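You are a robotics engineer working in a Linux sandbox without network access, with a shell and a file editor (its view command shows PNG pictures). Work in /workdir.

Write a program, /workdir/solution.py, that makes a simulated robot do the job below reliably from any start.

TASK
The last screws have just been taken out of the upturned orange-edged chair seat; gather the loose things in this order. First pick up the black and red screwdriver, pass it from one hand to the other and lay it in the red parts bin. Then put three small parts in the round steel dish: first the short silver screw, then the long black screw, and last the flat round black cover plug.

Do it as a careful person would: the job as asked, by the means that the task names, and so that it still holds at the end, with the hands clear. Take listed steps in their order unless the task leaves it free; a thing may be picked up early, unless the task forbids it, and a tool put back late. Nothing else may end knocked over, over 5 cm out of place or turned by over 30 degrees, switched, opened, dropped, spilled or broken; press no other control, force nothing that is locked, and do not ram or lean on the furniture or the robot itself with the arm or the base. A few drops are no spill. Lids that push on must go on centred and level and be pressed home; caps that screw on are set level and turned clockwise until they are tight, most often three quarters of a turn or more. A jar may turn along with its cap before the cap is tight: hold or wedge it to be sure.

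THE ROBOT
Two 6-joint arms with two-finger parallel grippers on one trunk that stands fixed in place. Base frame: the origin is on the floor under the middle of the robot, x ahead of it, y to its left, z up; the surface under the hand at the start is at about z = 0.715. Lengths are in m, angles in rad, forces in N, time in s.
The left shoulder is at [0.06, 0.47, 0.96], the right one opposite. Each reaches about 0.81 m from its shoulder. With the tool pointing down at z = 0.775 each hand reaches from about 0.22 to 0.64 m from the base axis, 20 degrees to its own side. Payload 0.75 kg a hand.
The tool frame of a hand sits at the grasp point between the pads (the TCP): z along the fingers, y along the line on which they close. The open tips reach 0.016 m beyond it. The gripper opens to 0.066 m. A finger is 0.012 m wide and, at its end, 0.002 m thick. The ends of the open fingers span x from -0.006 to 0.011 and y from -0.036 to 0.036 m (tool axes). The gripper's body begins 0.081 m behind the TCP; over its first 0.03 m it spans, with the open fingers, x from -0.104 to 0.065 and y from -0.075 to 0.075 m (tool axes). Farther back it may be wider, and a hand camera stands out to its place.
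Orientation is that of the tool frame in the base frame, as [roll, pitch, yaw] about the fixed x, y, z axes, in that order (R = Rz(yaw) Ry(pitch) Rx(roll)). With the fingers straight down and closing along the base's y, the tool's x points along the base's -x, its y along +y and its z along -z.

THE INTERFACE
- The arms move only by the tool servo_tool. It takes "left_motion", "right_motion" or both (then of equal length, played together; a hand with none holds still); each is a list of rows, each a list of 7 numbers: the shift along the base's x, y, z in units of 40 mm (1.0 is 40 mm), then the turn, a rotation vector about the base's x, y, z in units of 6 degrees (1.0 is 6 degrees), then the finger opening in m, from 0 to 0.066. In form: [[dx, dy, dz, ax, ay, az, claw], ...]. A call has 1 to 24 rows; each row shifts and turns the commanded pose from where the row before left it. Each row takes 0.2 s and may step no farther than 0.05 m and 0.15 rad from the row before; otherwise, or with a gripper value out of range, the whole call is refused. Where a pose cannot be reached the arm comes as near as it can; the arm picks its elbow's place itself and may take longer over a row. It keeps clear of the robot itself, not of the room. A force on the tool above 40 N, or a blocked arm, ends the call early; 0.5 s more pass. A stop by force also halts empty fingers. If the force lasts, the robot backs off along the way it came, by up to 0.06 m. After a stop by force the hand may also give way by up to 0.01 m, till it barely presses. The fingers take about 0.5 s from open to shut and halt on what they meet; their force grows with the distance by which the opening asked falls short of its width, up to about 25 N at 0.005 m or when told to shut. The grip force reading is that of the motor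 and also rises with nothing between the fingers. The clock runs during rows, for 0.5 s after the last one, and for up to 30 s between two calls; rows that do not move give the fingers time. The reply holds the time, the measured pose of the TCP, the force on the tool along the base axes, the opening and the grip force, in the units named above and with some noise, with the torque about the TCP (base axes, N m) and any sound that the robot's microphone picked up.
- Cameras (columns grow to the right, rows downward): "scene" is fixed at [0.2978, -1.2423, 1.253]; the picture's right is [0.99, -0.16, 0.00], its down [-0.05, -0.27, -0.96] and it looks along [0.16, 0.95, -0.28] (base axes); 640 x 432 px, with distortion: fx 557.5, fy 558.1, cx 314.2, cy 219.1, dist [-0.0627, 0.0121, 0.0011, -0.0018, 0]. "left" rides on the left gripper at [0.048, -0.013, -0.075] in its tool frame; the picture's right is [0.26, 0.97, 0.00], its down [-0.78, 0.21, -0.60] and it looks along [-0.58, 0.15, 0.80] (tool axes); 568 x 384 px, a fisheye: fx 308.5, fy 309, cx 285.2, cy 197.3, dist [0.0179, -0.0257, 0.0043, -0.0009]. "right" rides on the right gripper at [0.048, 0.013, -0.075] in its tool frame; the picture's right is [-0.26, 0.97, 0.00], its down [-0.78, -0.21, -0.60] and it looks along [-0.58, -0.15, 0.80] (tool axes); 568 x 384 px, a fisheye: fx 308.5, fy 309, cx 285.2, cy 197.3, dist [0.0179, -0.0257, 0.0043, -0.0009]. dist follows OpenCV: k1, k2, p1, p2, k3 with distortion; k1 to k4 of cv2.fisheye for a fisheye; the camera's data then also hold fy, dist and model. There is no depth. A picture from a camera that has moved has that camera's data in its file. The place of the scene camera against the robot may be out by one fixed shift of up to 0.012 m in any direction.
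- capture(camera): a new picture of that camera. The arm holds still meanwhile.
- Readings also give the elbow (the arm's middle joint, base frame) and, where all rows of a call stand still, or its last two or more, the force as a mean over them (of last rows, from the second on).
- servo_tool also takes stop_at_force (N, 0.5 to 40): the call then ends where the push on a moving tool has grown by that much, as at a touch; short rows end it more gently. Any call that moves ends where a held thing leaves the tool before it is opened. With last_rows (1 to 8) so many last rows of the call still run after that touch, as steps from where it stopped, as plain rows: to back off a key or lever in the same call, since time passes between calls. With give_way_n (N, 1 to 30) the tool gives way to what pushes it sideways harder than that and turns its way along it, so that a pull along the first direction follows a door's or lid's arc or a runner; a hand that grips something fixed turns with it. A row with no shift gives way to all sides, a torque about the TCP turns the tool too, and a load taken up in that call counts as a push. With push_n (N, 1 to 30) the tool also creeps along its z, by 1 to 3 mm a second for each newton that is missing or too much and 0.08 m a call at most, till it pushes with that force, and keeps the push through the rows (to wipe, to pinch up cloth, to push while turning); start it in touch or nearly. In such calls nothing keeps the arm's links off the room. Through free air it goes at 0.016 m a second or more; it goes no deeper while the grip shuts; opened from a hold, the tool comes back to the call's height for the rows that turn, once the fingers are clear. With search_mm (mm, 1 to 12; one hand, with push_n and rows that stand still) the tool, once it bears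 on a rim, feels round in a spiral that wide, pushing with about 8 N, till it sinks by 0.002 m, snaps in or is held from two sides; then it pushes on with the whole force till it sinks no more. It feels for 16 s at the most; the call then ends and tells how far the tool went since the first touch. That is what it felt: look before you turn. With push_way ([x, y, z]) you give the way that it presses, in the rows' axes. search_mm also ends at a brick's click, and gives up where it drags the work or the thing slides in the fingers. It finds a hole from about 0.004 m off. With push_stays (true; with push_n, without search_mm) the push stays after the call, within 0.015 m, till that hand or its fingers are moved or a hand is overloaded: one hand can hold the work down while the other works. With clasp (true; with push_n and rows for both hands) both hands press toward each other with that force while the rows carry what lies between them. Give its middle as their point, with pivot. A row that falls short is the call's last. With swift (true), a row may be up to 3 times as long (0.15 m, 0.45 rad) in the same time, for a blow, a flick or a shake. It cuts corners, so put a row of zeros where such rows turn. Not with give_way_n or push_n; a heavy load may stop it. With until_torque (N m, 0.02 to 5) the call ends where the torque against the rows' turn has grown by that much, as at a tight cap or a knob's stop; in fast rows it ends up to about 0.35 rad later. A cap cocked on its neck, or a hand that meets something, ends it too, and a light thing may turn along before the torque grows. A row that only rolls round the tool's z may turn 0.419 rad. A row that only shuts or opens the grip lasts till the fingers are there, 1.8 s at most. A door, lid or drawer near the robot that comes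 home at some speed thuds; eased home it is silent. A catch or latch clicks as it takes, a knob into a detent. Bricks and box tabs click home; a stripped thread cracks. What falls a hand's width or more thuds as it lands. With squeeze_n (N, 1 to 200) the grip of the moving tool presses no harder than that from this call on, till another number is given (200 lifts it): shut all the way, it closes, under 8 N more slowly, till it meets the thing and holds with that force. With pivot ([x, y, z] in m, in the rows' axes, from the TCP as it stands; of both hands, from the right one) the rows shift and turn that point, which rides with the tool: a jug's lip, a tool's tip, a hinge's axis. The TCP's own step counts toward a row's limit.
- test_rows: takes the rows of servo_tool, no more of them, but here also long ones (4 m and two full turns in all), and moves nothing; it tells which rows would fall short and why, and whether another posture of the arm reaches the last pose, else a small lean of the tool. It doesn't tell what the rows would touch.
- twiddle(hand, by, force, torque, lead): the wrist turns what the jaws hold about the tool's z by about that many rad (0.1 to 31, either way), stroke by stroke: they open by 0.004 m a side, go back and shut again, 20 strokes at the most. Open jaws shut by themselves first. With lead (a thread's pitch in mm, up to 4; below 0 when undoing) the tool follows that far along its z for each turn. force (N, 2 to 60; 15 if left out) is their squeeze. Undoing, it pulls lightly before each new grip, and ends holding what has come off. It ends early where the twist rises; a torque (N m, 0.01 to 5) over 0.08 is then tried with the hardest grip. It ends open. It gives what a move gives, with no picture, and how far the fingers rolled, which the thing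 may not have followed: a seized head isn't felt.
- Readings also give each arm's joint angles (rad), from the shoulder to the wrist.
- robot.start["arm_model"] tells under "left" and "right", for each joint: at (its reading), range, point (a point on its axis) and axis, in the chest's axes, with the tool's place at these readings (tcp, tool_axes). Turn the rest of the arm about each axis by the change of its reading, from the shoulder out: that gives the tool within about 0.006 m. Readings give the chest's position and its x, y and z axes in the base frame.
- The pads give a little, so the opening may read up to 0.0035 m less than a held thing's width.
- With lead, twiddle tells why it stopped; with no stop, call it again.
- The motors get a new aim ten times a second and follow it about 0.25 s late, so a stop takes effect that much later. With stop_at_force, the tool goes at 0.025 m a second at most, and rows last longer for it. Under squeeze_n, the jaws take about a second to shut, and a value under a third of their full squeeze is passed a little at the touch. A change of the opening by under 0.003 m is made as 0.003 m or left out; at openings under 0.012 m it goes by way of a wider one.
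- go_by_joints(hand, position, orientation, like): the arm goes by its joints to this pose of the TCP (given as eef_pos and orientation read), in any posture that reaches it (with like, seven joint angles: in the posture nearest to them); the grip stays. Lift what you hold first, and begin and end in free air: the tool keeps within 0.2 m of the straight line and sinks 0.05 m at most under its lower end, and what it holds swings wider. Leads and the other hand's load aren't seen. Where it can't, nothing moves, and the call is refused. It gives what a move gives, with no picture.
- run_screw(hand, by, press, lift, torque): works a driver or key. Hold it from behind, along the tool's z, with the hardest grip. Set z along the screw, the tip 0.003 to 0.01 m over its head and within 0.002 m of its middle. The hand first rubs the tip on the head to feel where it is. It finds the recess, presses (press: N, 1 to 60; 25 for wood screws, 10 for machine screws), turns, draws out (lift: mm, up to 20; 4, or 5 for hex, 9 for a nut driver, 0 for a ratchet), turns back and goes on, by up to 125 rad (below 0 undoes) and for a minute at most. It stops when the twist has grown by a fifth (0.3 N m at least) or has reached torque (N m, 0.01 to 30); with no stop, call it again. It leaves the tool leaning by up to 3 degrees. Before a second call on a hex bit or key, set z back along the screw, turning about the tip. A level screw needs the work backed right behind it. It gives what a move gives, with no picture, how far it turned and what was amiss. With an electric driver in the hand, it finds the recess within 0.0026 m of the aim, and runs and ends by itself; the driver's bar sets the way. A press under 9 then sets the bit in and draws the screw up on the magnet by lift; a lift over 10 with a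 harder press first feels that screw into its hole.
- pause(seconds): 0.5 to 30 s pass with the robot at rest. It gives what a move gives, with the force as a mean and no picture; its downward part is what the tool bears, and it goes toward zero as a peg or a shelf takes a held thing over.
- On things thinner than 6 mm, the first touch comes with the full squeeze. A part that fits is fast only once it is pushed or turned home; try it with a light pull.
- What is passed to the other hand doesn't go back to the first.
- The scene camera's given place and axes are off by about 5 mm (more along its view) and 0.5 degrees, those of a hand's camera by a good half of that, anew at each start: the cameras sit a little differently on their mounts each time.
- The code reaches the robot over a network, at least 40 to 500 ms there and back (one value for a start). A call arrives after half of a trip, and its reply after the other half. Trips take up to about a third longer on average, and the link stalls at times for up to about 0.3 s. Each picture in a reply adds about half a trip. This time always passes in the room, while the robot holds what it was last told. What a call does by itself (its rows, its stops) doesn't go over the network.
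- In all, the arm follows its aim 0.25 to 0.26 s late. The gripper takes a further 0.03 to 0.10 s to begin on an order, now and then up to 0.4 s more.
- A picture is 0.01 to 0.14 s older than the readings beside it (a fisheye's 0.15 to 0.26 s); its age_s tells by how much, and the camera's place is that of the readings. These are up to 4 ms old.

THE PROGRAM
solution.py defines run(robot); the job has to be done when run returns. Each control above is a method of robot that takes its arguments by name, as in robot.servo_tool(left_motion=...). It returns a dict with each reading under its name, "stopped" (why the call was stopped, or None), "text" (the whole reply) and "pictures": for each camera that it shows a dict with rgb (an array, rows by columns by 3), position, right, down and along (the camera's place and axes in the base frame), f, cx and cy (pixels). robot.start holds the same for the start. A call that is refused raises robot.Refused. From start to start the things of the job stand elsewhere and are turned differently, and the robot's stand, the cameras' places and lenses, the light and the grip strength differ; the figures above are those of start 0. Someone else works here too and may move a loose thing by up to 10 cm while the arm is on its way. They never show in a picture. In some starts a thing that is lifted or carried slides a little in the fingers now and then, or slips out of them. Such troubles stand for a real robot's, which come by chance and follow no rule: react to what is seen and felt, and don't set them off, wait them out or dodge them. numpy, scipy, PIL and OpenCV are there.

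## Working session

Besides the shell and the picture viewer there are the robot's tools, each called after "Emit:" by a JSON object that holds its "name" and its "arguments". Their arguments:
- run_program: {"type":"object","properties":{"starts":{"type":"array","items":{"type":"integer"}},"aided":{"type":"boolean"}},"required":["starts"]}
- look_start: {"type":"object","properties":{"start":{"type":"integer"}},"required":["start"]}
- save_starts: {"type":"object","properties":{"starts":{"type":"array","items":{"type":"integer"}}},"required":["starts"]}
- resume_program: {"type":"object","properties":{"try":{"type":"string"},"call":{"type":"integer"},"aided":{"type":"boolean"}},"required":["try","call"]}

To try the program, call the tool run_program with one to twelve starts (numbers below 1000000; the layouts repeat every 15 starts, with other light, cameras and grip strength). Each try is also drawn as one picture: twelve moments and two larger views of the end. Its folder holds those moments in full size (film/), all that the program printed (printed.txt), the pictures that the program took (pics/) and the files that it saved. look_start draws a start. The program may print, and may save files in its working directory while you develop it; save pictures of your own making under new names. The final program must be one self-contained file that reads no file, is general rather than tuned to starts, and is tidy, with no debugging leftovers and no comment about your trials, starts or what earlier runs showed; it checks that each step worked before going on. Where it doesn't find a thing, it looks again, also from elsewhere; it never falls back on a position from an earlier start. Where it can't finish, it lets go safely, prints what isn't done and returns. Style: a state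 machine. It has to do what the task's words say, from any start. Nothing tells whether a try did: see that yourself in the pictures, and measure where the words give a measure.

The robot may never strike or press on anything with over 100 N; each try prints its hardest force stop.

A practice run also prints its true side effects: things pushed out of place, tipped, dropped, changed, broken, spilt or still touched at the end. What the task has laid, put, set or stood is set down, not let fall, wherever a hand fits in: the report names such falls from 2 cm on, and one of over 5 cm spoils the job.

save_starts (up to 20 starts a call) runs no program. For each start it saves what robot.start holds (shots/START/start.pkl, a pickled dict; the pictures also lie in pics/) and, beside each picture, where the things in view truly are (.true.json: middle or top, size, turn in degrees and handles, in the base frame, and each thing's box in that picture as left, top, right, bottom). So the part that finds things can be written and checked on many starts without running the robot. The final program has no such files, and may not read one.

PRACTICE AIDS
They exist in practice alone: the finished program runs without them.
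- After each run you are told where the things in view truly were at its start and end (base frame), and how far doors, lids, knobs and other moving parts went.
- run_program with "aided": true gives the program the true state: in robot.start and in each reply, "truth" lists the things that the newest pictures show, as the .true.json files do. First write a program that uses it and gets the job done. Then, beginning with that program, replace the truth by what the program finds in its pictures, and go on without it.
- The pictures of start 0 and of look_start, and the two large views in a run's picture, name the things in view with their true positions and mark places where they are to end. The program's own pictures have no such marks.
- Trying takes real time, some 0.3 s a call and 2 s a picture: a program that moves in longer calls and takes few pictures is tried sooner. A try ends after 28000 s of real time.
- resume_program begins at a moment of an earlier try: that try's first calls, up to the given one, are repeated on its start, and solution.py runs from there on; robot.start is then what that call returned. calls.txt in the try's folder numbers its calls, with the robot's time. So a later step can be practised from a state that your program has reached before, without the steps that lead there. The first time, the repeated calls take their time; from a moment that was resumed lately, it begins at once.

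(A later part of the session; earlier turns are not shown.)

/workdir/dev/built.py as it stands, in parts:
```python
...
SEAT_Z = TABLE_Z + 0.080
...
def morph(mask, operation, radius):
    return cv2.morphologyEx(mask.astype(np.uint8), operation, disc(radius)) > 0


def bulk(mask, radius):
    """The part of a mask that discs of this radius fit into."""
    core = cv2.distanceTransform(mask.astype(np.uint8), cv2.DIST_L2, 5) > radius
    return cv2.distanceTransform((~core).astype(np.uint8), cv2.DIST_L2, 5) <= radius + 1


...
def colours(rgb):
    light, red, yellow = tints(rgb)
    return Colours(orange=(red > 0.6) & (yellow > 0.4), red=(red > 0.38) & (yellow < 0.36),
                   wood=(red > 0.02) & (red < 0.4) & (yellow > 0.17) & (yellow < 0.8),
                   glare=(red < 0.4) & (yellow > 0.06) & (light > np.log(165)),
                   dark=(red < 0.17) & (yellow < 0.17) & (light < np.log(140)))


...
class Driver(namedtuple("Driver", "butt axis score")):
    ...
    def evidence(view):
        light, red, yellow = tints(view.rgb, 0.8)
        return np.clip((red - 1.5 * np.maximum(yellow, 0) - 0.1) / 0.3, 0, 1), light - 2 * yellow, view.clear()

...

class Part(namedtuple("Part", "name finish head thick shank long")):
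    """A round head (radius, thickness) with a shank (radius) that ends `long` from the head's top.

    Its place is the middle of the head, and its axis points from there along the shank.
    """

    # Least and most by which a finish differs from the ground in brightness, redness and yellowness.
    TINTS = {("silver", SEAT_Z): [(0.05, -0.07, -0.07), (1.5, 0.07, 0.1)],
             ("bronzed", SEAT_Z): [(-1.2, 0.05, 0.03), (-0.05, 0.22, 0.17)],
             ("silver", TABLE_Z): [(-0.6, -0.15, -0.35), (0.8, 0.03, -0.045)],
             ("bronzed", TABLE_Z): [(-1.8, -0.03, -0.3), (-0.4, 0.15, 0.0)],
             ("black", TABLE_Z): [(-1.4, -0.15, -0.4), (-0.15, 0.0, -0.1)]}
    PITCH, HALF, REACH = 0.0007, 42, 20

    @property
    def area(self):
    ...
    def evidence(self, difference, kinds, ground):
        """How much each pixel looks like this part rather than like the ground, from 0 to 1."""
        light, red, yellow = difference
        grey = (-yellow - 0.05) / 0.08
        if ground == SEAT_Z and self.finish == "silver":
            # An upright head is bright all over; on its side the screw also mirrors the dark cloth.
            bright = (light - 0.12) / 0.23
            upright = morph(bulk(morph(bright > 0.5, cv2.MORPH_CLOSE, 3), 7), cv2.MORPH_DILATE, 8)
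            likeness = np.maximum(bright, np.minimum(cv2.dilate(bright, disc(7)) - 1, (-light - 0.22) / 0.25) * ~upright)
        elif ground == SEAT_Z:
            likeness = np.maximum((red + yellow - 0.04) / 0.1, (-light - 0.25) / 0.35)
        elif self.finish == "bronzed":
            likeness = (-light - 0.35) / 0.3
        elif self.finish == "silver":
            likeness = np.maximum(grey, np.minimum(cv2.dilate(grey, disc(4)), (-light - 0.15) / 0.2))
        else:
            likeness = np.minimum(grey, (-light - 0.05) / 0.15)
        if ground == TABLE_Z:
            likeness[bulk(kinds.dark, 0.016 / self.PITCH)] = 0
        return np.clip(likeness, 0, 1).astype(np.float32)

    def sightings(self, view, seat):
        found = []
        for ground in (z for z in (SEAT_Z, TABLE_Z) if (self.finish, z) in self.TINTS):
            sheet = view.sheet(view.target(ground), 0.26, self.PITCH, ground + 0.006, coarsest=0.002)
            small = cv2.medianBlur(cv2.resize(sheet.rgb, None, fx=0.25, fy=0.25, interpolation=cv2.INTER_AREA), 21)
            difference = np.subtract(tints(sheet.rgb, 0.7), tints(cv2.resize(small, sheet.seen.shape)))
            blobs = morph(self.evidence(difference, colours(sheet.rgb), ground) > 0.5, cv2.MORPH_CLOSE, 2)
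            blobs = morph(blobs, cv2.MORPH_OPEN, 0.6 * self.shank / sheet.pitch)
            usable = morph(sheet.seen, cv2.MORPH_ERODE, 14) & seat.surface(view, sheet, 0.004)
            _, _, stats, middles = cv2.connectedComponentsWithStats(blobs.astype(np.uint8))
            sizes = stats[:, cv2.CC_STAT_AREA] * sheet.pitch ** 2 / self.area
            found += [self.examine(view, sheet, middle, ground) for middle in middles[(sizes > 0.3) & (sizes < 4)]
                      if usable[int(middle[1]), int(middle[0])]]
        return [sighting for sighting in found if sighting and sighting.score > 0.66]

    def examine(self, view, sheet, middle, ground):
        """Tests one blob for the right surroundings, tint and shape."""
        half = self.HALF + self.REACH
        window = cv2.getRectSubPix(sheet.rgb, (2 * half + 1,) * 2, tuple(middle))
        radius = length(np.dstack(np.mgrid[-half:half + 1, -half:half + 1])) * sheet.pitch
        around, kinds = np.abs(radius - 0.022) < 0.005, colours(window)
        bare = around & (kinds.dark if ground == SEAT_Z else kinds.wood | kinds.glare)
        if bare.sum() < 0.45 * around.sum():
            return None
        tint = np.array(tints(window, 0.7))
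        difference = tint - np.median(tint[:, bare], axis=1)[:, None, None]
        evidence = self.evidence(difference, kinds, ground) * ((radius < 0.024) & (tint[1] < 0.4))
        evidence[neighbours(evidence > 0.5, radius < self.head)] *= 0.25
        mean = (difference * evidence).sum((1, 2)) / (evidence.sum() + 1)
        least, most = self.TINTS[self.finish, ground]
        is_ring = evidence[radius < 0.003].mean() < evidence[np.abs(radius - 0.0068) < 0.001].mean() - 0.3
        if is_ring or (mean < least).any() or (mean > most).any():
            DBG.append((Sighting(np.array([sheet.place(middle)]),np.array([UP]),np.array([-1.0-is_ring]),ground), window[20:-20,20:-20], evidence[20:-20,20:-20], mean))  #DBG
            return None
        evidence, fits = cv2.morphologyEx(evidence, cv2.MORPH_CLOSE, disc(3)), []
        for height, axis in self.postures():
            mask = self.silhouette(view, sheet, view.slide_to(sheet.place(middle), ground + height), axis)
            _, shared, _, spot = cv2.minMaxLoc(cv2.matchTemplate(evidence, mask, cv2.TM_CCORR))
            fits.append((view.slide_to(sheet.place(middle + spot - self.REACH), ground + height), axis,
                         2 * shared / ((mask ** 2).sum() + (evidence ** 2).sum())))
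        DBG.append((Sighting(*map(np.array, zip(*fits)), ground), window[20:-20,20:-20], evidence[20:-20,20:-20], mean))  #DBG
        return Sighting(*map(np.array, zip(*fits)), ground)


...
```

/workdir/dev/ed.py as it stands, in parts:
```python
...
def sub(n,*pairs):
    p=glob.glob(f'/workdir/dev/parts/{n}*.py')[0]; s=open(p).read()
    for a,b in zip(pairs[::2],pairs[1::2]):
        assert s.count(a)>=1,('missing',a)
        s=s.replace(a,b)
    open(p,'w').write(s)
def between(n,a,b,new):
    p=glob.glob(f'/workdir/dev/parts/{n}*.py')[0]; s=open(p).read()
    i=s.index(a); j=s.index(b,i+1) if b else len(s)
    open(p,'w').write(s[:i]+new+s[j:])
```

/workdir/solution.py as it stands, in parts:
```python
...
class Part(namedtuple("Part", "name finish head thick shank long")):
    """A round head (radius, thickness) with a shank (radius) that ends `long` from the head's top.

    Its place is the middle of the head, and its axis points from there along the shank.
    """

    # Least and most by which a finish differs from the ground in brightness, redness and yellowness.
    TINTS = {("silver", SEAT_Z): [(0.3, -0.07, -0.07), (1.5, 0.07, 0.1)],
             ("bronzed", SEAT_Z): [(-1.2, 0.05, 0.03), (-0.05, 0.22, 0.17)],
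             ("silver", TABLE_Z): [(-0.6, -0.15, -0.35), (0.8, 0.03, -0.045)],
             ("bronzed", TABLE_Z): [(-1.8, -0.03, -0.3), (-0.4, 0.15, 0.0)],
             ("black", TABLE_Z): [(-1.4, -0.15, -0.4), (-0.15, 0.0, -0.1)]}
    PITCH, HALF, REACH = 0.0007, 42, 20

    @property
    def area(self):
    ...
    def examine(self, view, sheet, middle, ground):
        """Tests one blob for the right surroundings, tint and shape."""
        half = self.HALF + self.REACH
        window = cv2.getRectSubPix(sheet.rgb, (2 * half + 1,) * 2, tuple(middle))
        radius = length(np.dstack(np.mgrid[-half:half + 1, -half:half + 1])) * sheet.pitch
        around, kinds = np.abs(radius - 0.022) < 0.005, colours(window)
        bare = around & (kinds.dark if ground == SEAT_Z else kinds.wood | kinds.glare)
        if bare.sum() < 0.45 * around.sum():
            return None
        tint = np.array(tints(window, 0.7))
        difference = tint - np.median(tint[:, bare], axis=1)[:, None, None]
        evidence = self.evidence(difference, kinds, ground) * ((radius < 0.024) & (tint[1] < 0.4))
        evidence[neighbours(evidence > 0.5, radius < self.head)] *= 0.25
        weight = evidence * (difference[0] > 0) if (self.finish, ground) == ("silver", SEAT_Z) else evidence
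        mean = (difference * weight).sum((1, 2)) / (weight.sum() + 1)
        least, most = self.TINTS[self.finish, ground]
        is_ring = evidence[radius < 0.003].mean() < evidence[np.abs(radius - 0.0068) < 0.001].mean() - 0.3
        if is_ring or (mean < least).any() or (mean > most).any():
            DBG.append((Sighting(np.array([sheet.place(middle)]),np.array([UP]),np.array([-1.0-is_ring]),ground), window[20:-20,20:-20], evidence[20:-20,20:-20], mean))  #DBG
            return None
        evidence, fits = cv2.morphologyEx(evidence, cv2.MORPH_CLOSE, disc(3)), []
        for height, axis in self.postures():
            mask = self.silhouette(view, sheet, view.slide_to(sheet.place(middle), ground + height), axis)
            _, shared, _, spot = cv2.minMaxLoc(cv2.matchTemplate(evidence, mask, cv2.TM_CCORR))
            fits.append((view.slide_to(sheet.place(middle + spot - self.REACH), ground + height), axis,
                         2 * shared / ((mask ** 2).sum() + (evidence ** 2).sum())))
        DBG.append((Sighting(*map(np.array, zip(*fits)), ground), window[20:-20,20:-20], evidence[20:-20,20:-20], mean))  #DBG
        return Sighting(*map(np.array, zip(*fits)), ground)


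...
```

```bash
cd /workdir/dev && cat parts/50_plan.py; cat t40.py t41.py x6.py ed.py lg.sh load.py
```

```text
# ---------------------------------------------------------------- planning

def finger_spheres():
    sections = np.array(View.FINGER_SECTIONS)[::-1]
    for z in (0.0145, 0.008, 0.0, -0.01, -0.022, -0.036, -0.05, -0.064, -0.078):
        x0, x1, y0, y1 = (np.interp(z, sections[:, 0], column) for column in sections.T[1:])
        radius = min((y1 - y0) / 2, 0.008)
        for x, y in itertools.product((x0 + radius, x1 - radius), (y0 + radius, min(y1, 0.031) - radius)):
            yield x, y, z, radius + 0.05 * (0.0145 - z)


FINGER_SPHERES = np.array(list(finger_spheres()))
BODY_SPHERES = np.array([(x, y, -0.091, 0.013) for x in (-0.009, 0.008, 0.024) for y in np.linspace(-0.066, 0.066, 8)]
                        + [(0.055, -0.015, -0.084, 0.016), (0.055, 0.015, -0.084, 0.016), (-0.05, 0, -0.135, 0.026),
                           (-0.09, 0, -0.125, 0.038), (0, 0, -0.125, 0.036), (0, 0, -0.17, 0.046)])


def hand_spheres(pose, gap):
    """Balls (x, y, z, radius) that cover the hand."""
    fingers = [finger_points(FINGER_SPHERES[:, :3], side, gap) for side in (-1, 1)]
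    return np.column_stack([pose.out(np.vstack(fingers + [BODY_SPHERES[:, :3]])),
                            np.concatenate([FINGER_SPHERES[:, 3]] * 2 + [BODY_SPHERES[:, 3]])])


def arm_spheres(arm, pose, gap):
    forearm = np.linspace(*arm.elbow_and_wrist(arm.joints_for(pose)), 6)
    return np.vstack([hand_spheres(pose, gap), np.column_stack([forearm, np.full(6, 0.048)])])


def apart(first, second):
    return (cdist(first[:, :3], second[:, :3]) - first[:, 3:] - second[:, 3]).min()


def short(value, wanted):
    """Cost of falling short of a wanted length: 1 for each millimetre."""
    return 1000 * max(wanted - value, 0.0)


def strain(arm, pose):
    """Cost of a pose near or beyond the end of the arm's reach."""
    return 0.1 * short(arm.room(pose), 0.0) + 0.001 * short(arm.room(pose), 0.25)


def cheapest(cost, *ranges, rounds=25, limit=3.0):
    """The best values within any of these sets of bounds, and whether they meet all demands."""
    def search(bounds, count):
        return differential_evolution(lambda values: cost(*values), bounds, maxiter=count, popsize=14, atol=0.004,
                                      tol=0, recombination=0.9, polish=False, seed=0)

    if len(ranges) > 2:
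        ranges = sorted(ranges, key=lambda bounds: search(bounds, rounds // 4).fun)[:2]
    result = min((search(bounds, rounds) for bounds in ranges), key=lambda result: result.fun)
    LOG('cheapest',cost.__qualname__,round(result.fun,2),result.x.round(3),result.nfev)  #DBG
    return result.x, result.fun < limit


def grip_on(station, tilt):
    """The screwdriver in the frame of a hand that has it at this distance from the butt."""
    axis = rot_y(tilt)[:, 0]
    return Driver(PADS - station * axis, axis, 0.0)


def hand_for(held, station, place, heading, rise, roll):
    """The pose of a hand that brings a point of the held screwdriver to a place."""
    down = unit(UP - held.axis * held.axis[2])
    own = np.column_stack([held.axis, [0.0, np.sign(held.axis[0]), 0.0], down])
    return Pose.holding(held.at(station), place, rot_z(heading) @ rot_y(-rise) @ rot_x(np.pi + roll) @ own.T)


class Hold(namedtuple("Hold", "foot lean")):
    """How a small part was taken: the point of the hand that was on the ground below it, and the hand's lean."""

    def over(self, arm, spot, swing, lean):
        """The pose that stands it on a spot, with the hand swung off the line from the shoulder and leaning."""
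        lift = 0.006 * abs(lean - self.lean)
        return Pose.holding(self.foot, spot + lift * UP, downward(arm.bearing_to(spot) + swing, lean))


class Scene:
    """What stands where, and the hand poses that suit it."""

    STAND = np.array([0.175, 0.84])
    PART_GAP, NECK_GAP = 0.038, 0.055

    def __init__(self):
        self.seat = self.bin = self.dish = self.laid = None
        self.contents = np.zeros((0, 3))

    @classmethod
    def off_stand(cls, spheres):
        return (length(np.maximum(spheres[:, :3:2] - cls.STAND, 0)) - spheres[:, 3]).min()

    def clearance(self, spheres):
        points = spheres[:, :3]
        distances = [points[:, 2] - TABLE_Z]
        if self.seat:
            distances.append(np.maximum(self.seat.beyond(points) - 0.008, points[:, 2] - SEAT_Z))
        distances += [thing.distance(points) - 0.004 for thing in (self.bin, self.dish, self.laid) if thing]
        return min((np.min(distances, axis=0) - spheres[:, 3]).min(), self.off_stand(spheres))

    def unfit(self, arm, pose, gap, margin=0.0):
        """Cost of a pose that is out of reach, touches something, or reads so near the stand that the robot shuns it."""
        as_read = hand_spheres(arm.forward(arm.joints_for(pose)), gap)
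        return (strain(arm, pose) + short(self.clearance(hand_spheres(pose, gap)), margin)
                + short(self.off_stand(as_read), arm.berth))

    def route(self, arm, other, goal, gap):
        """Joint readings that lead to a pose, with the shoulder raised wherever something is in the way."""
        others = arm_spheres(other, other.pose, other.gap)

        def free(joints):
            pose = arm.true_pose(joints)
            spheres = np.vstack([arm_spheres(arm, pose, gap), arm.load_at(pose)])
            return min(self.clearance(spheres), apart(spheres, others))

        path = np.array([arm.joints] + arm.swing_path(arm.joints, arm.joints_for(goal)))
        steps, shoulder = np.arange(len(path)), np.eye(6)[1]
        margins = np.minimum(np.minimum(free(path[0]) + 0.015 * steps, free(path[-1]) + 0.015 * steps[::-1]), 0.04)
        lifts = np.array([next((lift for lift in np.arange(0, 0.7, 0.02) if free(q - lift * shoulder) >= margin), np.inf)
                          for q, margin in zip(path, margins)])
        if np.isinf(lifts).any():
            raise Trouble(f"the {arm.side} arm has no free way")
        lifts = (lifts - 0.04 * np.maximum(np.abs(steps[:, None] - steps) - 1, 0)).max(1)
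        raised = path - np.outer(lifts, shoulder)
        return [q for ends in zip([path[0], *raised], [*raised, path[-1]]) for q in arm.swing_path(*ends, 1.3)]

    def lookout(self, arm, target, distance, slant):
        """A pose from which the camera has the target in plain view, from above or slanted to one side."""
        outward = arm.bearing_to(target)
        sight = rot_y(-0.3)[:, 2]

        def pose(swing, lean, roll):
            return Pose.holding(arm.mount.p + distance * sight, target,
                                rot_z(outward) @ rot_x(roll) @ rot_y(-lean) @ downward(swing, -0.3))

        def cost(swing, lean, roll):
            hand = pose(swing, lean, roll)
            return (lean ** 2 + (roll - slant) ** 2 + 0.2 * swing ** 2 + strain(arm, hand)
                    + short(self.clearance(np.vstack([hand_spheres(hand, OPEN), arm.load_at(hand)])), 0.04))

        values, fine = cheapest(cost, [(-1.3, 1.3), (-0.4, 1.2), (-0.5, 0.5)], rounds=15)
        return pose(*values) if fine else None

    def pinch(self, arm, ground, place, tips, heading, slack=0.25, gap=PART_GAP, steepest=0.72, best_lean=0.0, limit=3.0):
        """A pose with `place` between the pads and the fingertips `tips` above the ground, or None."""
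        outward = arm.bearing_to(place)

        def pose(swing, lean):
            aside = 0.003 * np.sin(lean)
            depth = (place[2] - ground - tips - (0.005 - abs(aside)) * abs(np.sin(lean))) / np.cos(lean)
            return Pose.holding(FINGERTIP + [aside, 0.0, -depth], place, downward(outward + swing, lean))

        def cost(swing, lean):
            hand = pose(swing, lean)
            askew = 0.0 if heading is None else abs(wrap(2 * (outward + swing - heading)) / 2)
            return ((lean - best_lean) ** 2 + 0.05 * swing ** 2 + 3 * askew ** 2 + 0.03 * short(slack, askew)
                    + self.unfit(arm, hand, gap) + 0.002 * self.unfit(arm, backed(hand, 0.02), gap + 0.02)
                    + self.unfit(arm, backed(hand, 0.07), gap, 0.005)
                    + 0.1 * short(self.clearance(hand_spheres(hand, gap)[-len(BODY_SPHERES):]), arm.berth))

        values, fine = cheapest(cost, [(-2.6, 2.6), (-steepest, steepest)], limit=limit)
        return pose(*values) if fine else None

    def dish_pose(self, arm, hold):
        """A pose that holds a small part just over a free spot of the dish's floor."""
        taken = self.dish.place + np.vstack([self.contents[::7], UP]) + 0.008 * UP
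        taken = np.column_stack([taken, np.zeros(len(taken))])

        def pose(radius, angle, swing, more):
            return hold.over(arm, self.dish.place + radius * rot_z(angle)[:, 0] + 0.0015 * UP, swing, hold.lean + more)

        def cost(radius, angle, swing, more):
            hand = pose(radius, angle, swing, more)
            load = arm.load_at(hand)
            outermost = (length((load[:, :3] - self.dish.place)[:, :2]) + load[:, 3]).max()
            return (0.05 * short(apart(np.vstack([hand_spheres(hand, 0.03), load]), taken), 0.008)
                    + 0.2 * short(Dish.FLOOR - 0.006, outermost) + 100 * (radius - 0.02) ** 2 + 0.05 * swing ** 2
                    + more ** 2 + self.unfit(arm, hand, 0.034) + self.unfit(arm, hand.shifted(0.04 * UP), 0.034))

        values, fine = cheapest(cost, [(0, 0.027), (-np.pi, np.pi), (-1.5, 1.5), (-0.6, 0.6)])
        if not fine:
            raise Trouble("the dish is out of reach")
        return pose(*values)

    def elbow_room(self, views):
        """A function that tells how far a spot is from anything but bare table; later views count for more."""
        votes = 0.0
        for view in views:
            sheet = view.sheet((0.4, 0.0), 0.3, 0.003, TABLE_Z)
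            wood = colours(sheet.rgb).wood & (tints(sheet.rgb)[1] > 0.065)
            votes = np.where(sheet.seen & self.seat.surface(view, sheet, 0.0), 0.7 * votes + wood - 0.55, votes)
        DBG.append(morph(votes > 0, cv2.MORPH_CLOSE, 1))  #DBG
        room = cv2.distanceTransform(morph(votes > 0, cv2.MORPH_CLOSE, 1).astype(np.uint8), cv2.DIST_L2, 5) * sheet.pitch
        return lambda spot: min(sample(room, sheet.pixel([spot]))[0], length(spot - self.dish.place) - Dish.RIM)

    def relay(self, giver, taker, views, best_lean=0.0):
        """A bare spot of the table that both hands reach, with the giver's swing and lean there."""
        room, hold = self.elbow_room(views), Hold(FINGERTIP + 0.002 * UP, best_lean)

        def cost(x, y, swing, lean):
            spot = np.array([x, y, TABLE_Z])
            return (0.03 * short(room(spot), 0.06) + 0.004 * short(x, 0.33) + 0.05 * swing ** 2 + (lean - best_lean) ** 2
                    + self.unfit(giver, hold.over(giver, spot, swing, lean), 0.034)
                    + strain(taker, hold.over(taker, spot, 0.0, 0.0)))

        (x, y, swing, lean), fine = cheapest(cost, [(0.26, 0.55), (-0.2, 0.1), (-1.0, 1.0), (0.0, 0.6)], rounds=40)
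        if not fine:
            raise Trouble("there is no bare spot that both hands reach")
        return np.array([x, y, TABLE_Z]), swing, lean

    def resting(self, arm, held, ground, taker, avoid):
        """A pose near the present one that lays the screwdriver on the ground, handy for the taker."""
        start = arm.pose
        now = held.carried(start).at(Driver.STATIONS)

        def pose(x, y, heading, roll):
            return hand_for(held, 0.0, Driver.lying(x, y, heading, ground + 0.003).butt, heading, -Driver.DIP, roll)

        def cost(x, y, heading, roll, lean):
            hand = pose(x, y, heading, roll)
            spheres = held.carried(hand).spheres()
            points, belly = spheres[:, :3], held.carried(hand).at(Driver.BELLY)
            inside = -self.seat.beyond(points).max() if ground == SEAT_Z else points[:, 0].min() - 0.26
            swing = wrap(2 * (heading - taker.bearing_to(belly))) / 2
            again = Pose(belly, downward(taker.bearing_to(belly) + swing, lean))
            return (3 * length(points - now).max() + 3 * roll ** 2 + lean ** 2 + 0.2 * swing ** 2
                    + 0.5 * np.log1p(strain(taker, again) + strain(taker, backed(again, 0.07)))
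                    + 0.01 * short(0.6, length((belly - taker.shoulder)[:2]))
                    + 0.05 * short(inside, 0.07) + short(self.clearance(spheres + [0, 0, 0.03, 0]), 0.02)
                    + 0.07 * short(cdist(np.vstack(np.linspace(now, points, 6)), avoid).min(initial=1), 0.04)
                    + self.unfit(arm, hand, 0.05) + strain(arm, backed(hand, 0.05))
                    + max(strain(arm, start.toward(hand, share)) for share in (0.25, 0.5, 0.75)))

        values, fine = cheapest(cost, *([(0.3, 0.7), (-0.4, 0.4), (way - 1.7, way + 1.7), (-0.3, 0.3), (0.0, 0.4)]
                                        for way in bearing(now[-1] - now[0]) + np.array([-1.4, 1.4])), rounds=50, limit=6.0)
        if not fine:
            raise Trouble("there is no room to put the screwdriver down")
        return pose(*values[:4])

    # For each edge of the bin: where along it the shaft rests, how far off the butt lies and how askew;
    # then how much steeper and higher than at rest the screwdriver is let go, and the hand's roll about it.
    LAYINGS = [[(edge, edge + 0.1), (-along, along), runs, (-0.3, 0.3), (0.02, 0.4), (0.0, 0.02), (-1.2, 1.2)]
               for edge, along, runs in [(0, 0.05, (0.18, 0.196)), (1, 0.05, (0.13, 0.156)),
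                                         (2, 0.085, (0.08, 0.12)), (3, 0.085, (0.08, 0.12))]]

    def laying(self, held, edge, along, run, skew, steeper, higher, roll):
        """The screwdriver at rest with its butt on the bin's floor, and the hand's poses over and in the bin."""
        facing, inner, top = Bin.EDGES[int(edge)]
        frame = Pose(at_height(self.bin.place, Bin.FLOOR_Z + Driver.RADII[0]), self.bin.frame.R @ rot_z(facing))
        butt = frame.out([inner, along, 0.0] - run * rot_z(skew)[:, 0])
        heading, rise = bearing(frame.R[:, 0]) + skew, np.arctan2(top - Driver.RADII[0], run)
        hand = hand_for(held, Driver.STATIONS[0], butt + higher * UP, heading, rise + steeper, roll)
        axis = (rot_z(heading) @ rot_y(-rise))[:, 0]
        over = Pose.holding(hand.into(butt), butt + 0.35 * (frame.p - butt), turn(0.15 * np.cross(hand.R[:, 2], UP)) @ hand.R)
        over = over._replace(p=at_height(over.p, TABLE_Z + Bin.HEIGHT + Driver.NECK + 0.012))
        return Driver(butt - Driver.STATIONS[0] * axis, axis, 0.0), over, hand

    def laying_cost(self, arm, held, *values):
        rest, over, hand = self.laying(held, *values)
        _, along, run, skew, _, _, roll = values
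        driver = held.carried(hand)
        fall, overhang = driver.place[2] - rest.place[2], 0.218 - run / length(rest.axis[:2])
        return (25 * fall + 0.05 * short(0.014, fall) + 0.9 * rest.axis[2] + 5 * overhang + 0.05 * short(run, 0.11) - 0.7
                + 0.7 * skew ** 2 + 7 * along ** 2 + 0.1 * roll ** 2 + 0.1 * short(0.97, driver.axis[2])
                + 0.3 * short((self.bin.distance(driver.at(Driver.STATIONS)) - Driver.RADII)[:6].min(), 0.008)
                + self.unfit(arm, hand, 0.036, 0.001) + self.unfit(arm, backed(hand, 0.04), 0.036)
                + self.unfit(arm, hand.toward(over, 0.22), 0.036) + strain(arm, over))

    def plan_laying(self, arm, held):
        values, fine = cheapest(lambda *values: self.laying_cost(arm, held, *values), *self.LAYINGS, rounds=72)
        return self.laying(held, *values) if fine else None

    def neck_grip(self, arm):
        """The hold on the handle's neck that sets the screwdriver down best in the bin."""
        def cost(tilt, *values):
            return 0.2 * np.sin(tilt) ** 2 + 0.05 * (tilt > 1.5) + self.laying_cost(arm, grip_on(Driver.NECK, tilt), *values)

        ranges = [[tilts] + bounds for tilts in ((-0.4, 0.7), (np.pi - 0.7, np.pi + 0.4)) for bounds in self.LAYINGS]
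        return grip_on(Driver.NECK, cheapest(cost, *ranges, rounds=72)[0][0])

    @staticmethod
    def watching(pose):
        """A pose short of this one from which the camera sees what the fingers are to take."""
        return pose.shifted(pose.R @ [0.03, 0.0, -0.11])

    def meeting(self, giver, held, taker, wanted):
        """Poses of both hands for the handover, low over the seat."""
        def poses(x, y, z, heading, rise, roll, spread):
            return [hand_for(grip, Driver.NECK, np.array([x, y, z]), heading, rise, roll + side * spread / 2)
                    for grip, side in ((held, -1), (wanted, 1))]

        def cost(*values):
            give, take = poses(*values)
            driver, (z, _, rise, _, spread) = held.carried(give), values[2:]
            between = apart(arm_spheres(giver, give, OPEN), arm_spheres(taker, take, self.NECK_GAP))
            return (4 * (z - SEAT_Z) + rise ** 2 + 0.5 * (abs(spread) - 1.6) ** 2
                    + 0.004 * short(-self.seat.beyond(driver.at(np.array([0.03, 0.16]))).max(), 0.07)
                    + 0.02 * taker.joints_for(take)[5] ** 2 + short(self.clearance(driver.spheres()), 0.035)
                    + self.unfit(giver, give, OPEN, 0.03) + self.unfit(taker, take, self.NECK_GAP, 0.03)
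                    + strain(taker, backed(take, -0.02)) + strain(taker, self.watching(take))
                    + 0.01 * short(1.0, abs(taker.joints_for(take) - taker.joints_for(self.watching(take))).max())
                    + strain(giver, backed(give, 0.07)) + short(between, 0.014) + 0.02 * short(between, 0.03))

        values, fine = cheapest(cost, *([(0.3, 0.62), (-0.15, 0.2), (SEAT_Z + 0.05, SEAT_Z + 0.2), (way - 1.2, way + 1.2),
                                         (-0.5, 0.5), (-0.6, 0.6), spreads]
                                        for way, spreads in ((0.0, (1.0, 2.6)), (np.pi, (-2.6, -1.0)))), rounds=60)
        if not fine:
            raise Trouble("the hands cannot meet")
        LOG('meet','a.joints',giver.joints_for(poses(*values)[0]).round(2),taker.joints_for(poses(*values)[1]).round(2))  #DBG
        return poses(*values)
from load import *
from built import *
import built
# t40.py PART run:x,y:slice ...
part=eval(sys.argv[1]); ims=[];lab=[]
for a in sys.argv[2:]:
    run,xy,sl=a.split('@'); p=np.array(eval(xy)); arms,views,seat=run_views(run); g=seat.ground(p)
    for v in eval('views[%s]'%sl):
        sh=v.sheet(p,0.03,0.001,g+0.006,coarsest=0.0016)
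        if sh.seen.mean()<0.7: continue
        DBG.clear(); part.sightings(v,seat)
        c=[d for d in DBG if length(d[0].place[:2]-p)<0.02 and d[0].ground==g]
        if not c:
            w=v.sheet(p,0.0295,0.0007,g+0.006).rgb; ims.append(cv2.resize(np.vstack([w,0*w]),(128,256))); lab.append('%d none'%views.index(v)); continue
        s,w,e,m=max(c,key=lambda d:d[0].score)
        ims.append(cv2.resize(np.vstack([w,np.dstack([e*255]*3).astype(np.uint8)]),(128,256))); lab.append('%d %.2f %s'%(views.index(v),s.score,'%d'%np.degrees(bearing(s.axis)) if abs(s.axis[2])<.9 else 'up' if s.axis[2]>0 else 'dn'))
        if s.score<0: print(lab[-1],m.round(2))
montage(ims[:48],12,'m.png',lab)
from load import *
from built import *
import built,copy
built.LOG=lambda *a: 0
ims=[]
for run in ('029_start48','029_start54'):
  arms,views,seat=run_views(run); job=Job(Fake(pickle.load(open(f'/workdir/runs/{run}/dump.pkl','rb'))['start'])); job.left,job.right=job.arms=[arms['left'],arms['right']]; job.scene.seat=seat
  proto={a.side:[v for v in views[:11] if v.arm is a][0] for a in job.arms}
  def go(arm,pose,opening=None): arm.joints=arm.joints_for(pose)
  def look(arm):
    v=copy.copy(proto[arm.side]); v.camera=arm.pose.then(arm.mount); return v
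  job.go,job.look=go,look
  for sb in (0,1):
    job.setbacks[4]=sb; cnt=0; slants=itertools.cycle((-0.15,0.2,-0.4,0.4))
    for spot in job.spots_round(np.array([0.3,0,0.7]))[1:]:
        v=job.look_at(spot,0.27,slant=next(slants))
        for g in (SEAT_Z,TABLE_Z):
            sh=v.sheet((0.5,0),0.6,0.004,g+0.006,coarsest=0.0016)
            cnt=cnt+(morph(sh.seen,cv2.MORPH_ERODE,3)&seat.surface(v,sh,0.004)&(np.abs(sh.places()-v.target(g))[...,:2].max(-1)<0.25))
    im=np.dstack([np.minimum(cnt,4)*60]*3).astype(np.uint8); P=sh.places()
    im[np.abs(seat.beyond(P))<0.003]=(255,100,0); im[np.abs(P[...,0]-0.2)<0.003]=(0,0,255); im[length(P[...,:2]-[0.247,0.095])<0.008]=(0,255,0)
    ims.append(im[:,50:260])
montage(ims,4,'m.png',['']*4)

_drops = Counter(); _rng = np.random.default_rng(1)
MOST_SETBACKS = 6
_pick = Job.pick_part
def pick_part(self):
    nxt = _pick(self)
    key = (self.todo[0].name, self.found.ground)
    if _drops[key] < (2 if self.todo[0] is PLUG else 1):
        _drops[key] += 1
        arm = self.arm
        for k in range(20):
            goal = Pose(arm.pose.p + 0.008 * UP, arm.pose.R @ turn([*(unit(_rng.normal(size=2)) * (0.8 - 0.03 * k)), 0]))
            if self.scene.unfit(arm, goal, 0.03, 0.01) < 0.3: arm.line(goal); break
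        LOG('DROP', key)
        arm.set_fingers(0.03); arm.set_fingers(0.0)
    return nxt
Job.pick_part = pick_part
_moved = Job.bin_moved
def bin_moved(self):
    r = _moved(self)
    if not _drops['bin']:
        _drops['bin'] = 1; self.scene.bin = Bin(self.scene.bin.frame.nudged(np.array([0.05, -0.05, 0, 0, 0, 0.6])), [])
    return r
Job.bin_moved = bin_moved
import glob
def sub(n,*pairs):
    p=glob.glob(f'/workdir/dev/parts/{n}*.py')[0]; s=open(p).read()
    for a,b in zip(pairs[::2],pairs[1::2]):
        assert s.count(a)>=1,('missing',a)
        s=s.replace(a,b)
    open(p,'w').write(s)
def between(n,a,b,new):
    p=glob.glob(f'/workdir/dev/parts/{n}*.py')[0]; s=open(p).read()
    i=s.index(a); j=s.index(b,i+1) if b else len(s)
    open(p,'w').write(s[:i]+new+s[j:])
#!/bin/bash
# lg.sh run from-pattern
sed 's/Scene.//; s/.<locals>.cost//; s/.<locals>.<lambda>//; s/array//g; s/np.float[0-9]*//g; s/  */ /g' /workdir/runs/$1/log.txt | sed -n "/${2:-STATE}/,\$p" | grep -v "${3:-lookout}" | cut -c1-220
import sys,glob,pickle,types,time
sys.path.insert(0,'/workdir/dev')
from util import montage
import numpy as np, cv2
np.set_printoptions(precision=4,suppress=True,linewidth=200)
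def build(upto='99'):
    src=''.join(open(f).read() for f in sorted(glob.glob('/workdir/dev/parts/*.py')) if f.split('/')[-1][:2]<=upto)
    open('/workdir/dev/built.py','w').write(src)
    return src
build()
import built as S
class Fake:
    def __init__(s,start): s.start=start
def load(path):
    start,log=pickle.load(open(path,'rb'))
    rb=Fake(start); arms={k:S.Arm(rb,k) for k in ('left','right')}
    views=[]
    for tag,side,gap,pic,T in log:
        arms[side].gap=gap; v=S.View(arms[side],pic); v.tag=tag; v.T=T; views.append(v)
    return start,arms,views
def run_views(run):
    d=pickle.load(open(f'/workdir/runs/{run}/dump.pkl','rb')); rb=Fake(d['start']); arms={k:S.Arm(rb,k) for k in ('left','right')}
    for k,(e,m) in d['arms'].items(): arms[k].error=e; arms[k].mount=S.Pose(*m)
    views=[]
    for side,dd in d['views']:
        v=S.View.__new__(S.View); v.__dict__.update(dd); v.camera=S.Pose(*dd['camera']); v.arm=arms[side]; v.patterns={}; views.append(v)
    if int(run[:3])<=20:
        for a in arms.values():
            g=S.white_balance([v.rgb for v in views[:11] if v.arm is a])
            for v in views:
                if v.arm is a: v.rgb=S.recoloured(v.rgb,g)
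    return arms,views,S.Seat(views[:11])
```

```bash
cd /workdir/dev && export OMP_NUM_THREADS=1 && cp -r parts parts_bak29 && python - <<'E'
from ed import *
sub('40','''        weight = evidence * (difference[0] > 0) if (self.finish, ground) == ("silver", SEAT_Z) else evidence
        mean = (difference * weight).sum((1, 2)) / (weight.sum() + 1)
''','''        mean = (difference * evidence).sum((1, 2)) / (evidence.sum() + 1)
''','("silver", SEAT_Z): [(0.3, -0.07, -0.07)','("silver", SEAT_Z): [(0.05, -0.07, -0.07)')
E
sed -i 's/        if s.score<0: print(lab\[-1\],m.round(2))/        print(lab[-1],m.round(2))/' t40.py
python t40.py SHORT_SCREW 029_start54@0.465,-0.117@20:70 027_start49@0.398,0.095@23:90 029_start54@0.381,-0.042@20:70
```

```text
22 -1.00 up [-0.38  0.13  0.09]
23 -1.00 up [-0.55  0.15  0.1 ]
25 -1.00 up [-0.32  0.12  0.08]
26 -1.00 up [-0.53  0.13  0.09]
29 -1.00 up [-0.53  0.14  0.09]
30 -1.00 up [-0.47  0.12  0.11]
31 -1.00 up [-0.34  0.12  0.09]
33 -1.00 up [-0.43  0.14  0.1 ]
37 -1.00 up [0.12 0.08 0.06]
49 -1.00 up [-0.39  0.12  0.08]
50 -1.00 up [-0.5   0.14  0.11]
53 -1.00 up [-0.54  0.16  0.1 ]
54 -1.00 up [-0.45  0.15  0.1 ]
55 -1.00 up [-0.38  0.14  0.09]
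56 -1.00 up [-0.51  0.13  0.09]
23 0.92 dn [ 0.63 -0.01  0.01]
24 0.89 70 [ 0.62 -0.01  0.01]
25 0.86 50 [ 0.57 -0.01  0.01]
26 0.83 -10 [ 0.34 -0.01 -0.  ]
29 0.69 80 [ 0.54 -0.   -0.  ]
30 0.84 29 [ 0.46 -0.01  0.01]
50 0.86 -10 [ 0.33 -0.01 -0.  ]
51 0.86 -10 [0.05 0.01 0.01]
52 0.87 0 [ 0.33 -0.    0.01]
53 -1.00 up [-0.03  0.    0.02]
56 0.83 10 [ 0.26 -0.   -0.  ]
57 0.88 -30 [0.08 0.02 0.03]
77 0.90 0 [ 0.28 -0.01 -0.  ]
80 0.69 80 [ 0.51 -0.    0.  ]
81 0.91 59 [ 0.35 -0.    0.01]
82 0.88 -19 [ 0.06 -0.01  0.01]
83 0.78 -10 [ 0.55 -0.02 -0.01]
84 -1.00 up [-0.01  0.    0.03]
37 0.45 -69 [0.49 0.06 0.02]
50 -1.00 up [0.37 0.1  0.07]
55 -1.00 up [0.27 0.1  0.05]
64 -1.00 up [0.42 0.1  0.03]
```

View /workdir/dev/m.png

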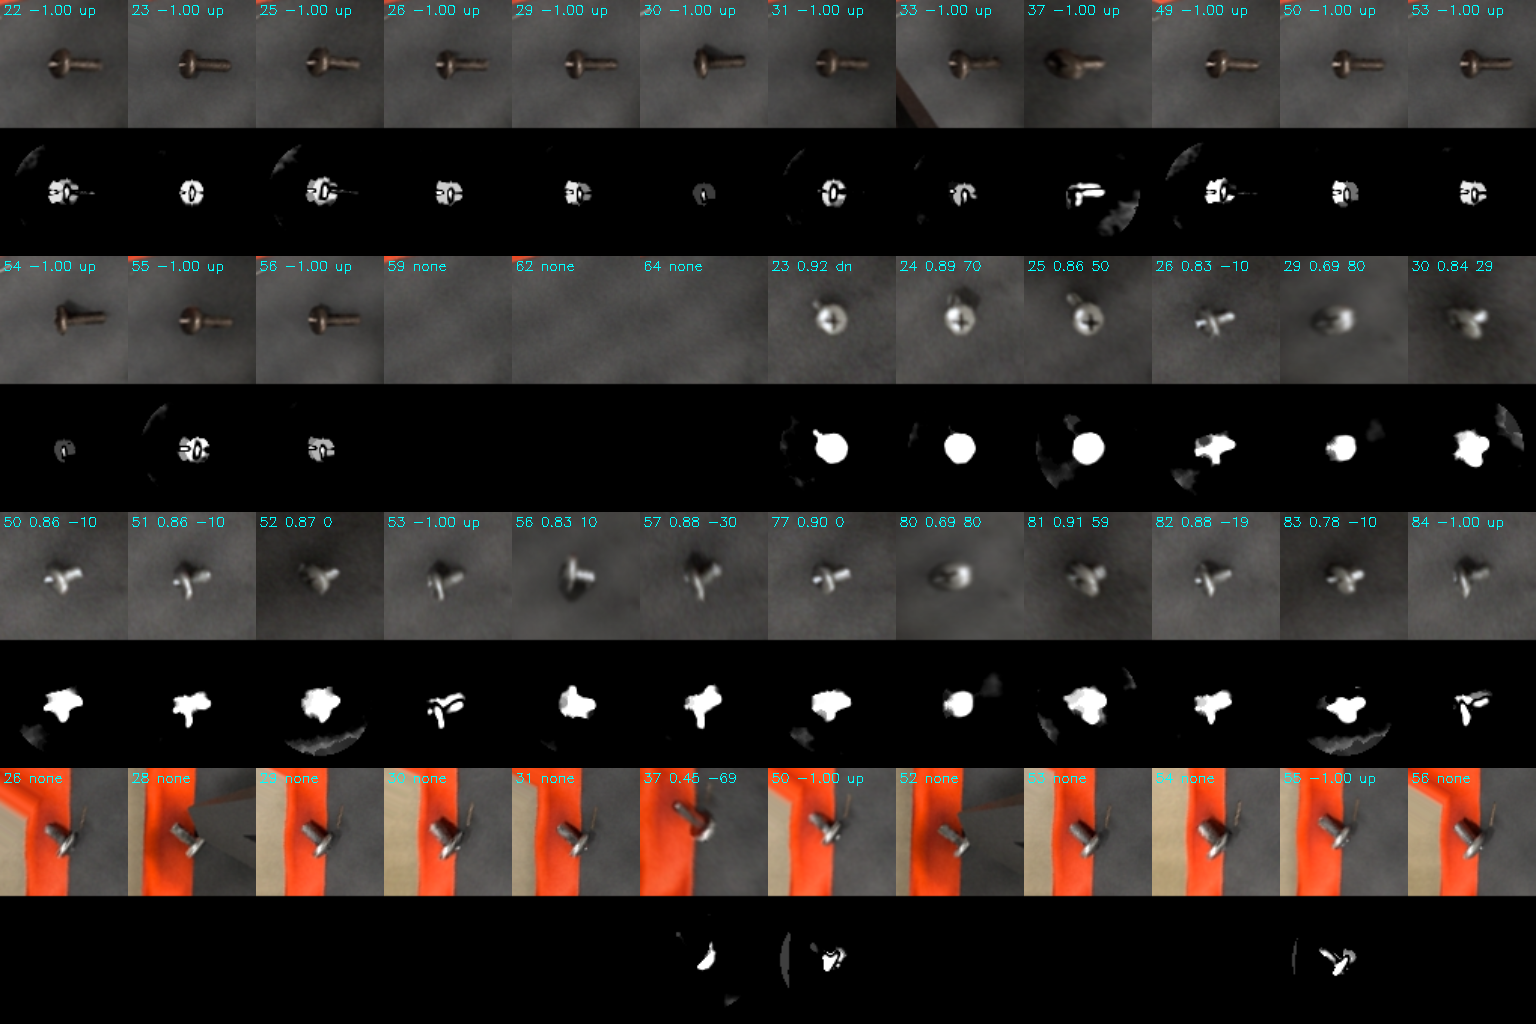

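```bash
cd /workdir/dev && export OMP_NUM_THREADS=1 && python - <<'E'
from ed import *
sub('40','("silver", SEAT_Z): [(0.05, -0.07, -0.07)','("silver", SEAT_Z): [(-0.1, -0.07, -0.07)',
'''class Part(namedtuple(''','''def all_cloth(rgb):
    """A picture of the seat as if its cloth went on over the orange edge and the table."""
    kinds = colours(rgb)
    other = morph(bulk(kinds.orange, 2) | bulk(kinds.wood, 10), cv2.MORPH_DILATE, 2)
    weight = (kinds.dark & ~other).astype(np.float32)[..., None].repeat(3, 2)
    cloth = cv2.blur(rgb * weight, (121, 121)) / (cv2.blur(weight, (121, 121)) + 1e-4)
    return np.where(other[..., None], cloth, rgb).astype(np.uint8)


class Part(namedtuple(''',
'''            small = cv2.medianBlur(''','''            if ground == SEAT_Z:
                sheet = sheet._replace(rgb=all_cloth(sheet.rgb))
            small = cv2.medianBlur(''')
E
python t40.py SHORT_SCREW 029_start54@0.381,-0.042@20:90
```

```text
31 0.55 -140 [0.23 0.04 0.02]
37 0.45 -69 [0.47 0.04 0.02]
50 0.66 -149 [0.23 0.03 0.02]
53 0.69 -140 [0.28 0.04 0.02]
55 0.57 -140 [0.19 0.04 0.02]
56 0.61 -130 [0.37 0.03 0.02]
59 0.72 -149 [0.33 0.05 0.02]
62 0.71 -140 [0.16 0.04 0.02]
83 0.60 -149 [0.13 0.05 0.03]
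86 0.73 -140 [0.2  0.05 0.02]
88 0.47 -40 [0.42 0.04 0.02]
```

View /workdir/dev/m.png

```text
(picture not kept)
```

```bash
cd /workdir/dev && export OMP_NUM_THREADS=1 && python - <<'E'
from ed import *
between('40','def all_cloth(rgb):','class Part(namedtuple(','')
sub('40','''            if ground == SEAT_Z:
                sheet = sheet._replace(rgb=all_cloth(sheet.rgb))
''','',
'''            likeness[bulk(kinds.dark, 0.016 / self.PITCH)] = 0
''','''            likeness[bulk(kinds.dark, 0.016 / self.PITCH)] = 0
        else:
            # On the seat's edge a part shows as a gap in the orange.
            edge = bulk(kinds.orange, 1)
            likeness = np.where(bulk(~edge, 10), likeness * ~bulk(kinds.wood | edge, 10), 1) * ~edge
''',
'''        if bare.sum() < 0.45 * around.sum():
''','''        if bare.sum() < (0.2 if kinds.orange[radius < 0.012].any() else 0.45) * around.sum():
''',
'''        mean = (difference * evidence).sum((1, 2)) / (evidence.sum() + 1)
''','''        weight = evidence * ~morph(kinds.orange, cv2.MORPH_DILATE, 3)
        mean = (difference * weight).sum((1, 2)) / (weight.sum() + 1)
''')
E
python t40.py SHORT_SCREW 029_start54@0.381,-0.042@20:90
```

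```text
26 -1.00 up [0.23 0.08 0.05]
29 -1.00 up [0.3  0.09 0.03]
30 -1.00 up [0.29 0.14 0.04]
31 -1.00 up [0.22 0.1  0.03]
37 0.45 -69 [0.46 0.07 0.02]
50 -1.00 up [0.29 0.07 0.04]
53 -1.00 up [0.27 0.09 0.02]
54 -1.00 up [0.23 0.12 0.04]
55 -1.00 up [0.22 0.08 0.03]
56 -1.00 up [0.37 0.08 0.03]
59 -1.00 up [0.38 0.08 0.02]
62 -1.00 up [0.17 0.08 0.03]
64 -1.00 up [0.14 0.2  0.07]
83 -1.00 up [0.2  0.1  0.04]
86 -1.00 up [0.22 0.09 0.02]
88 -1.00 up [0.15 0.14 0.06]
```

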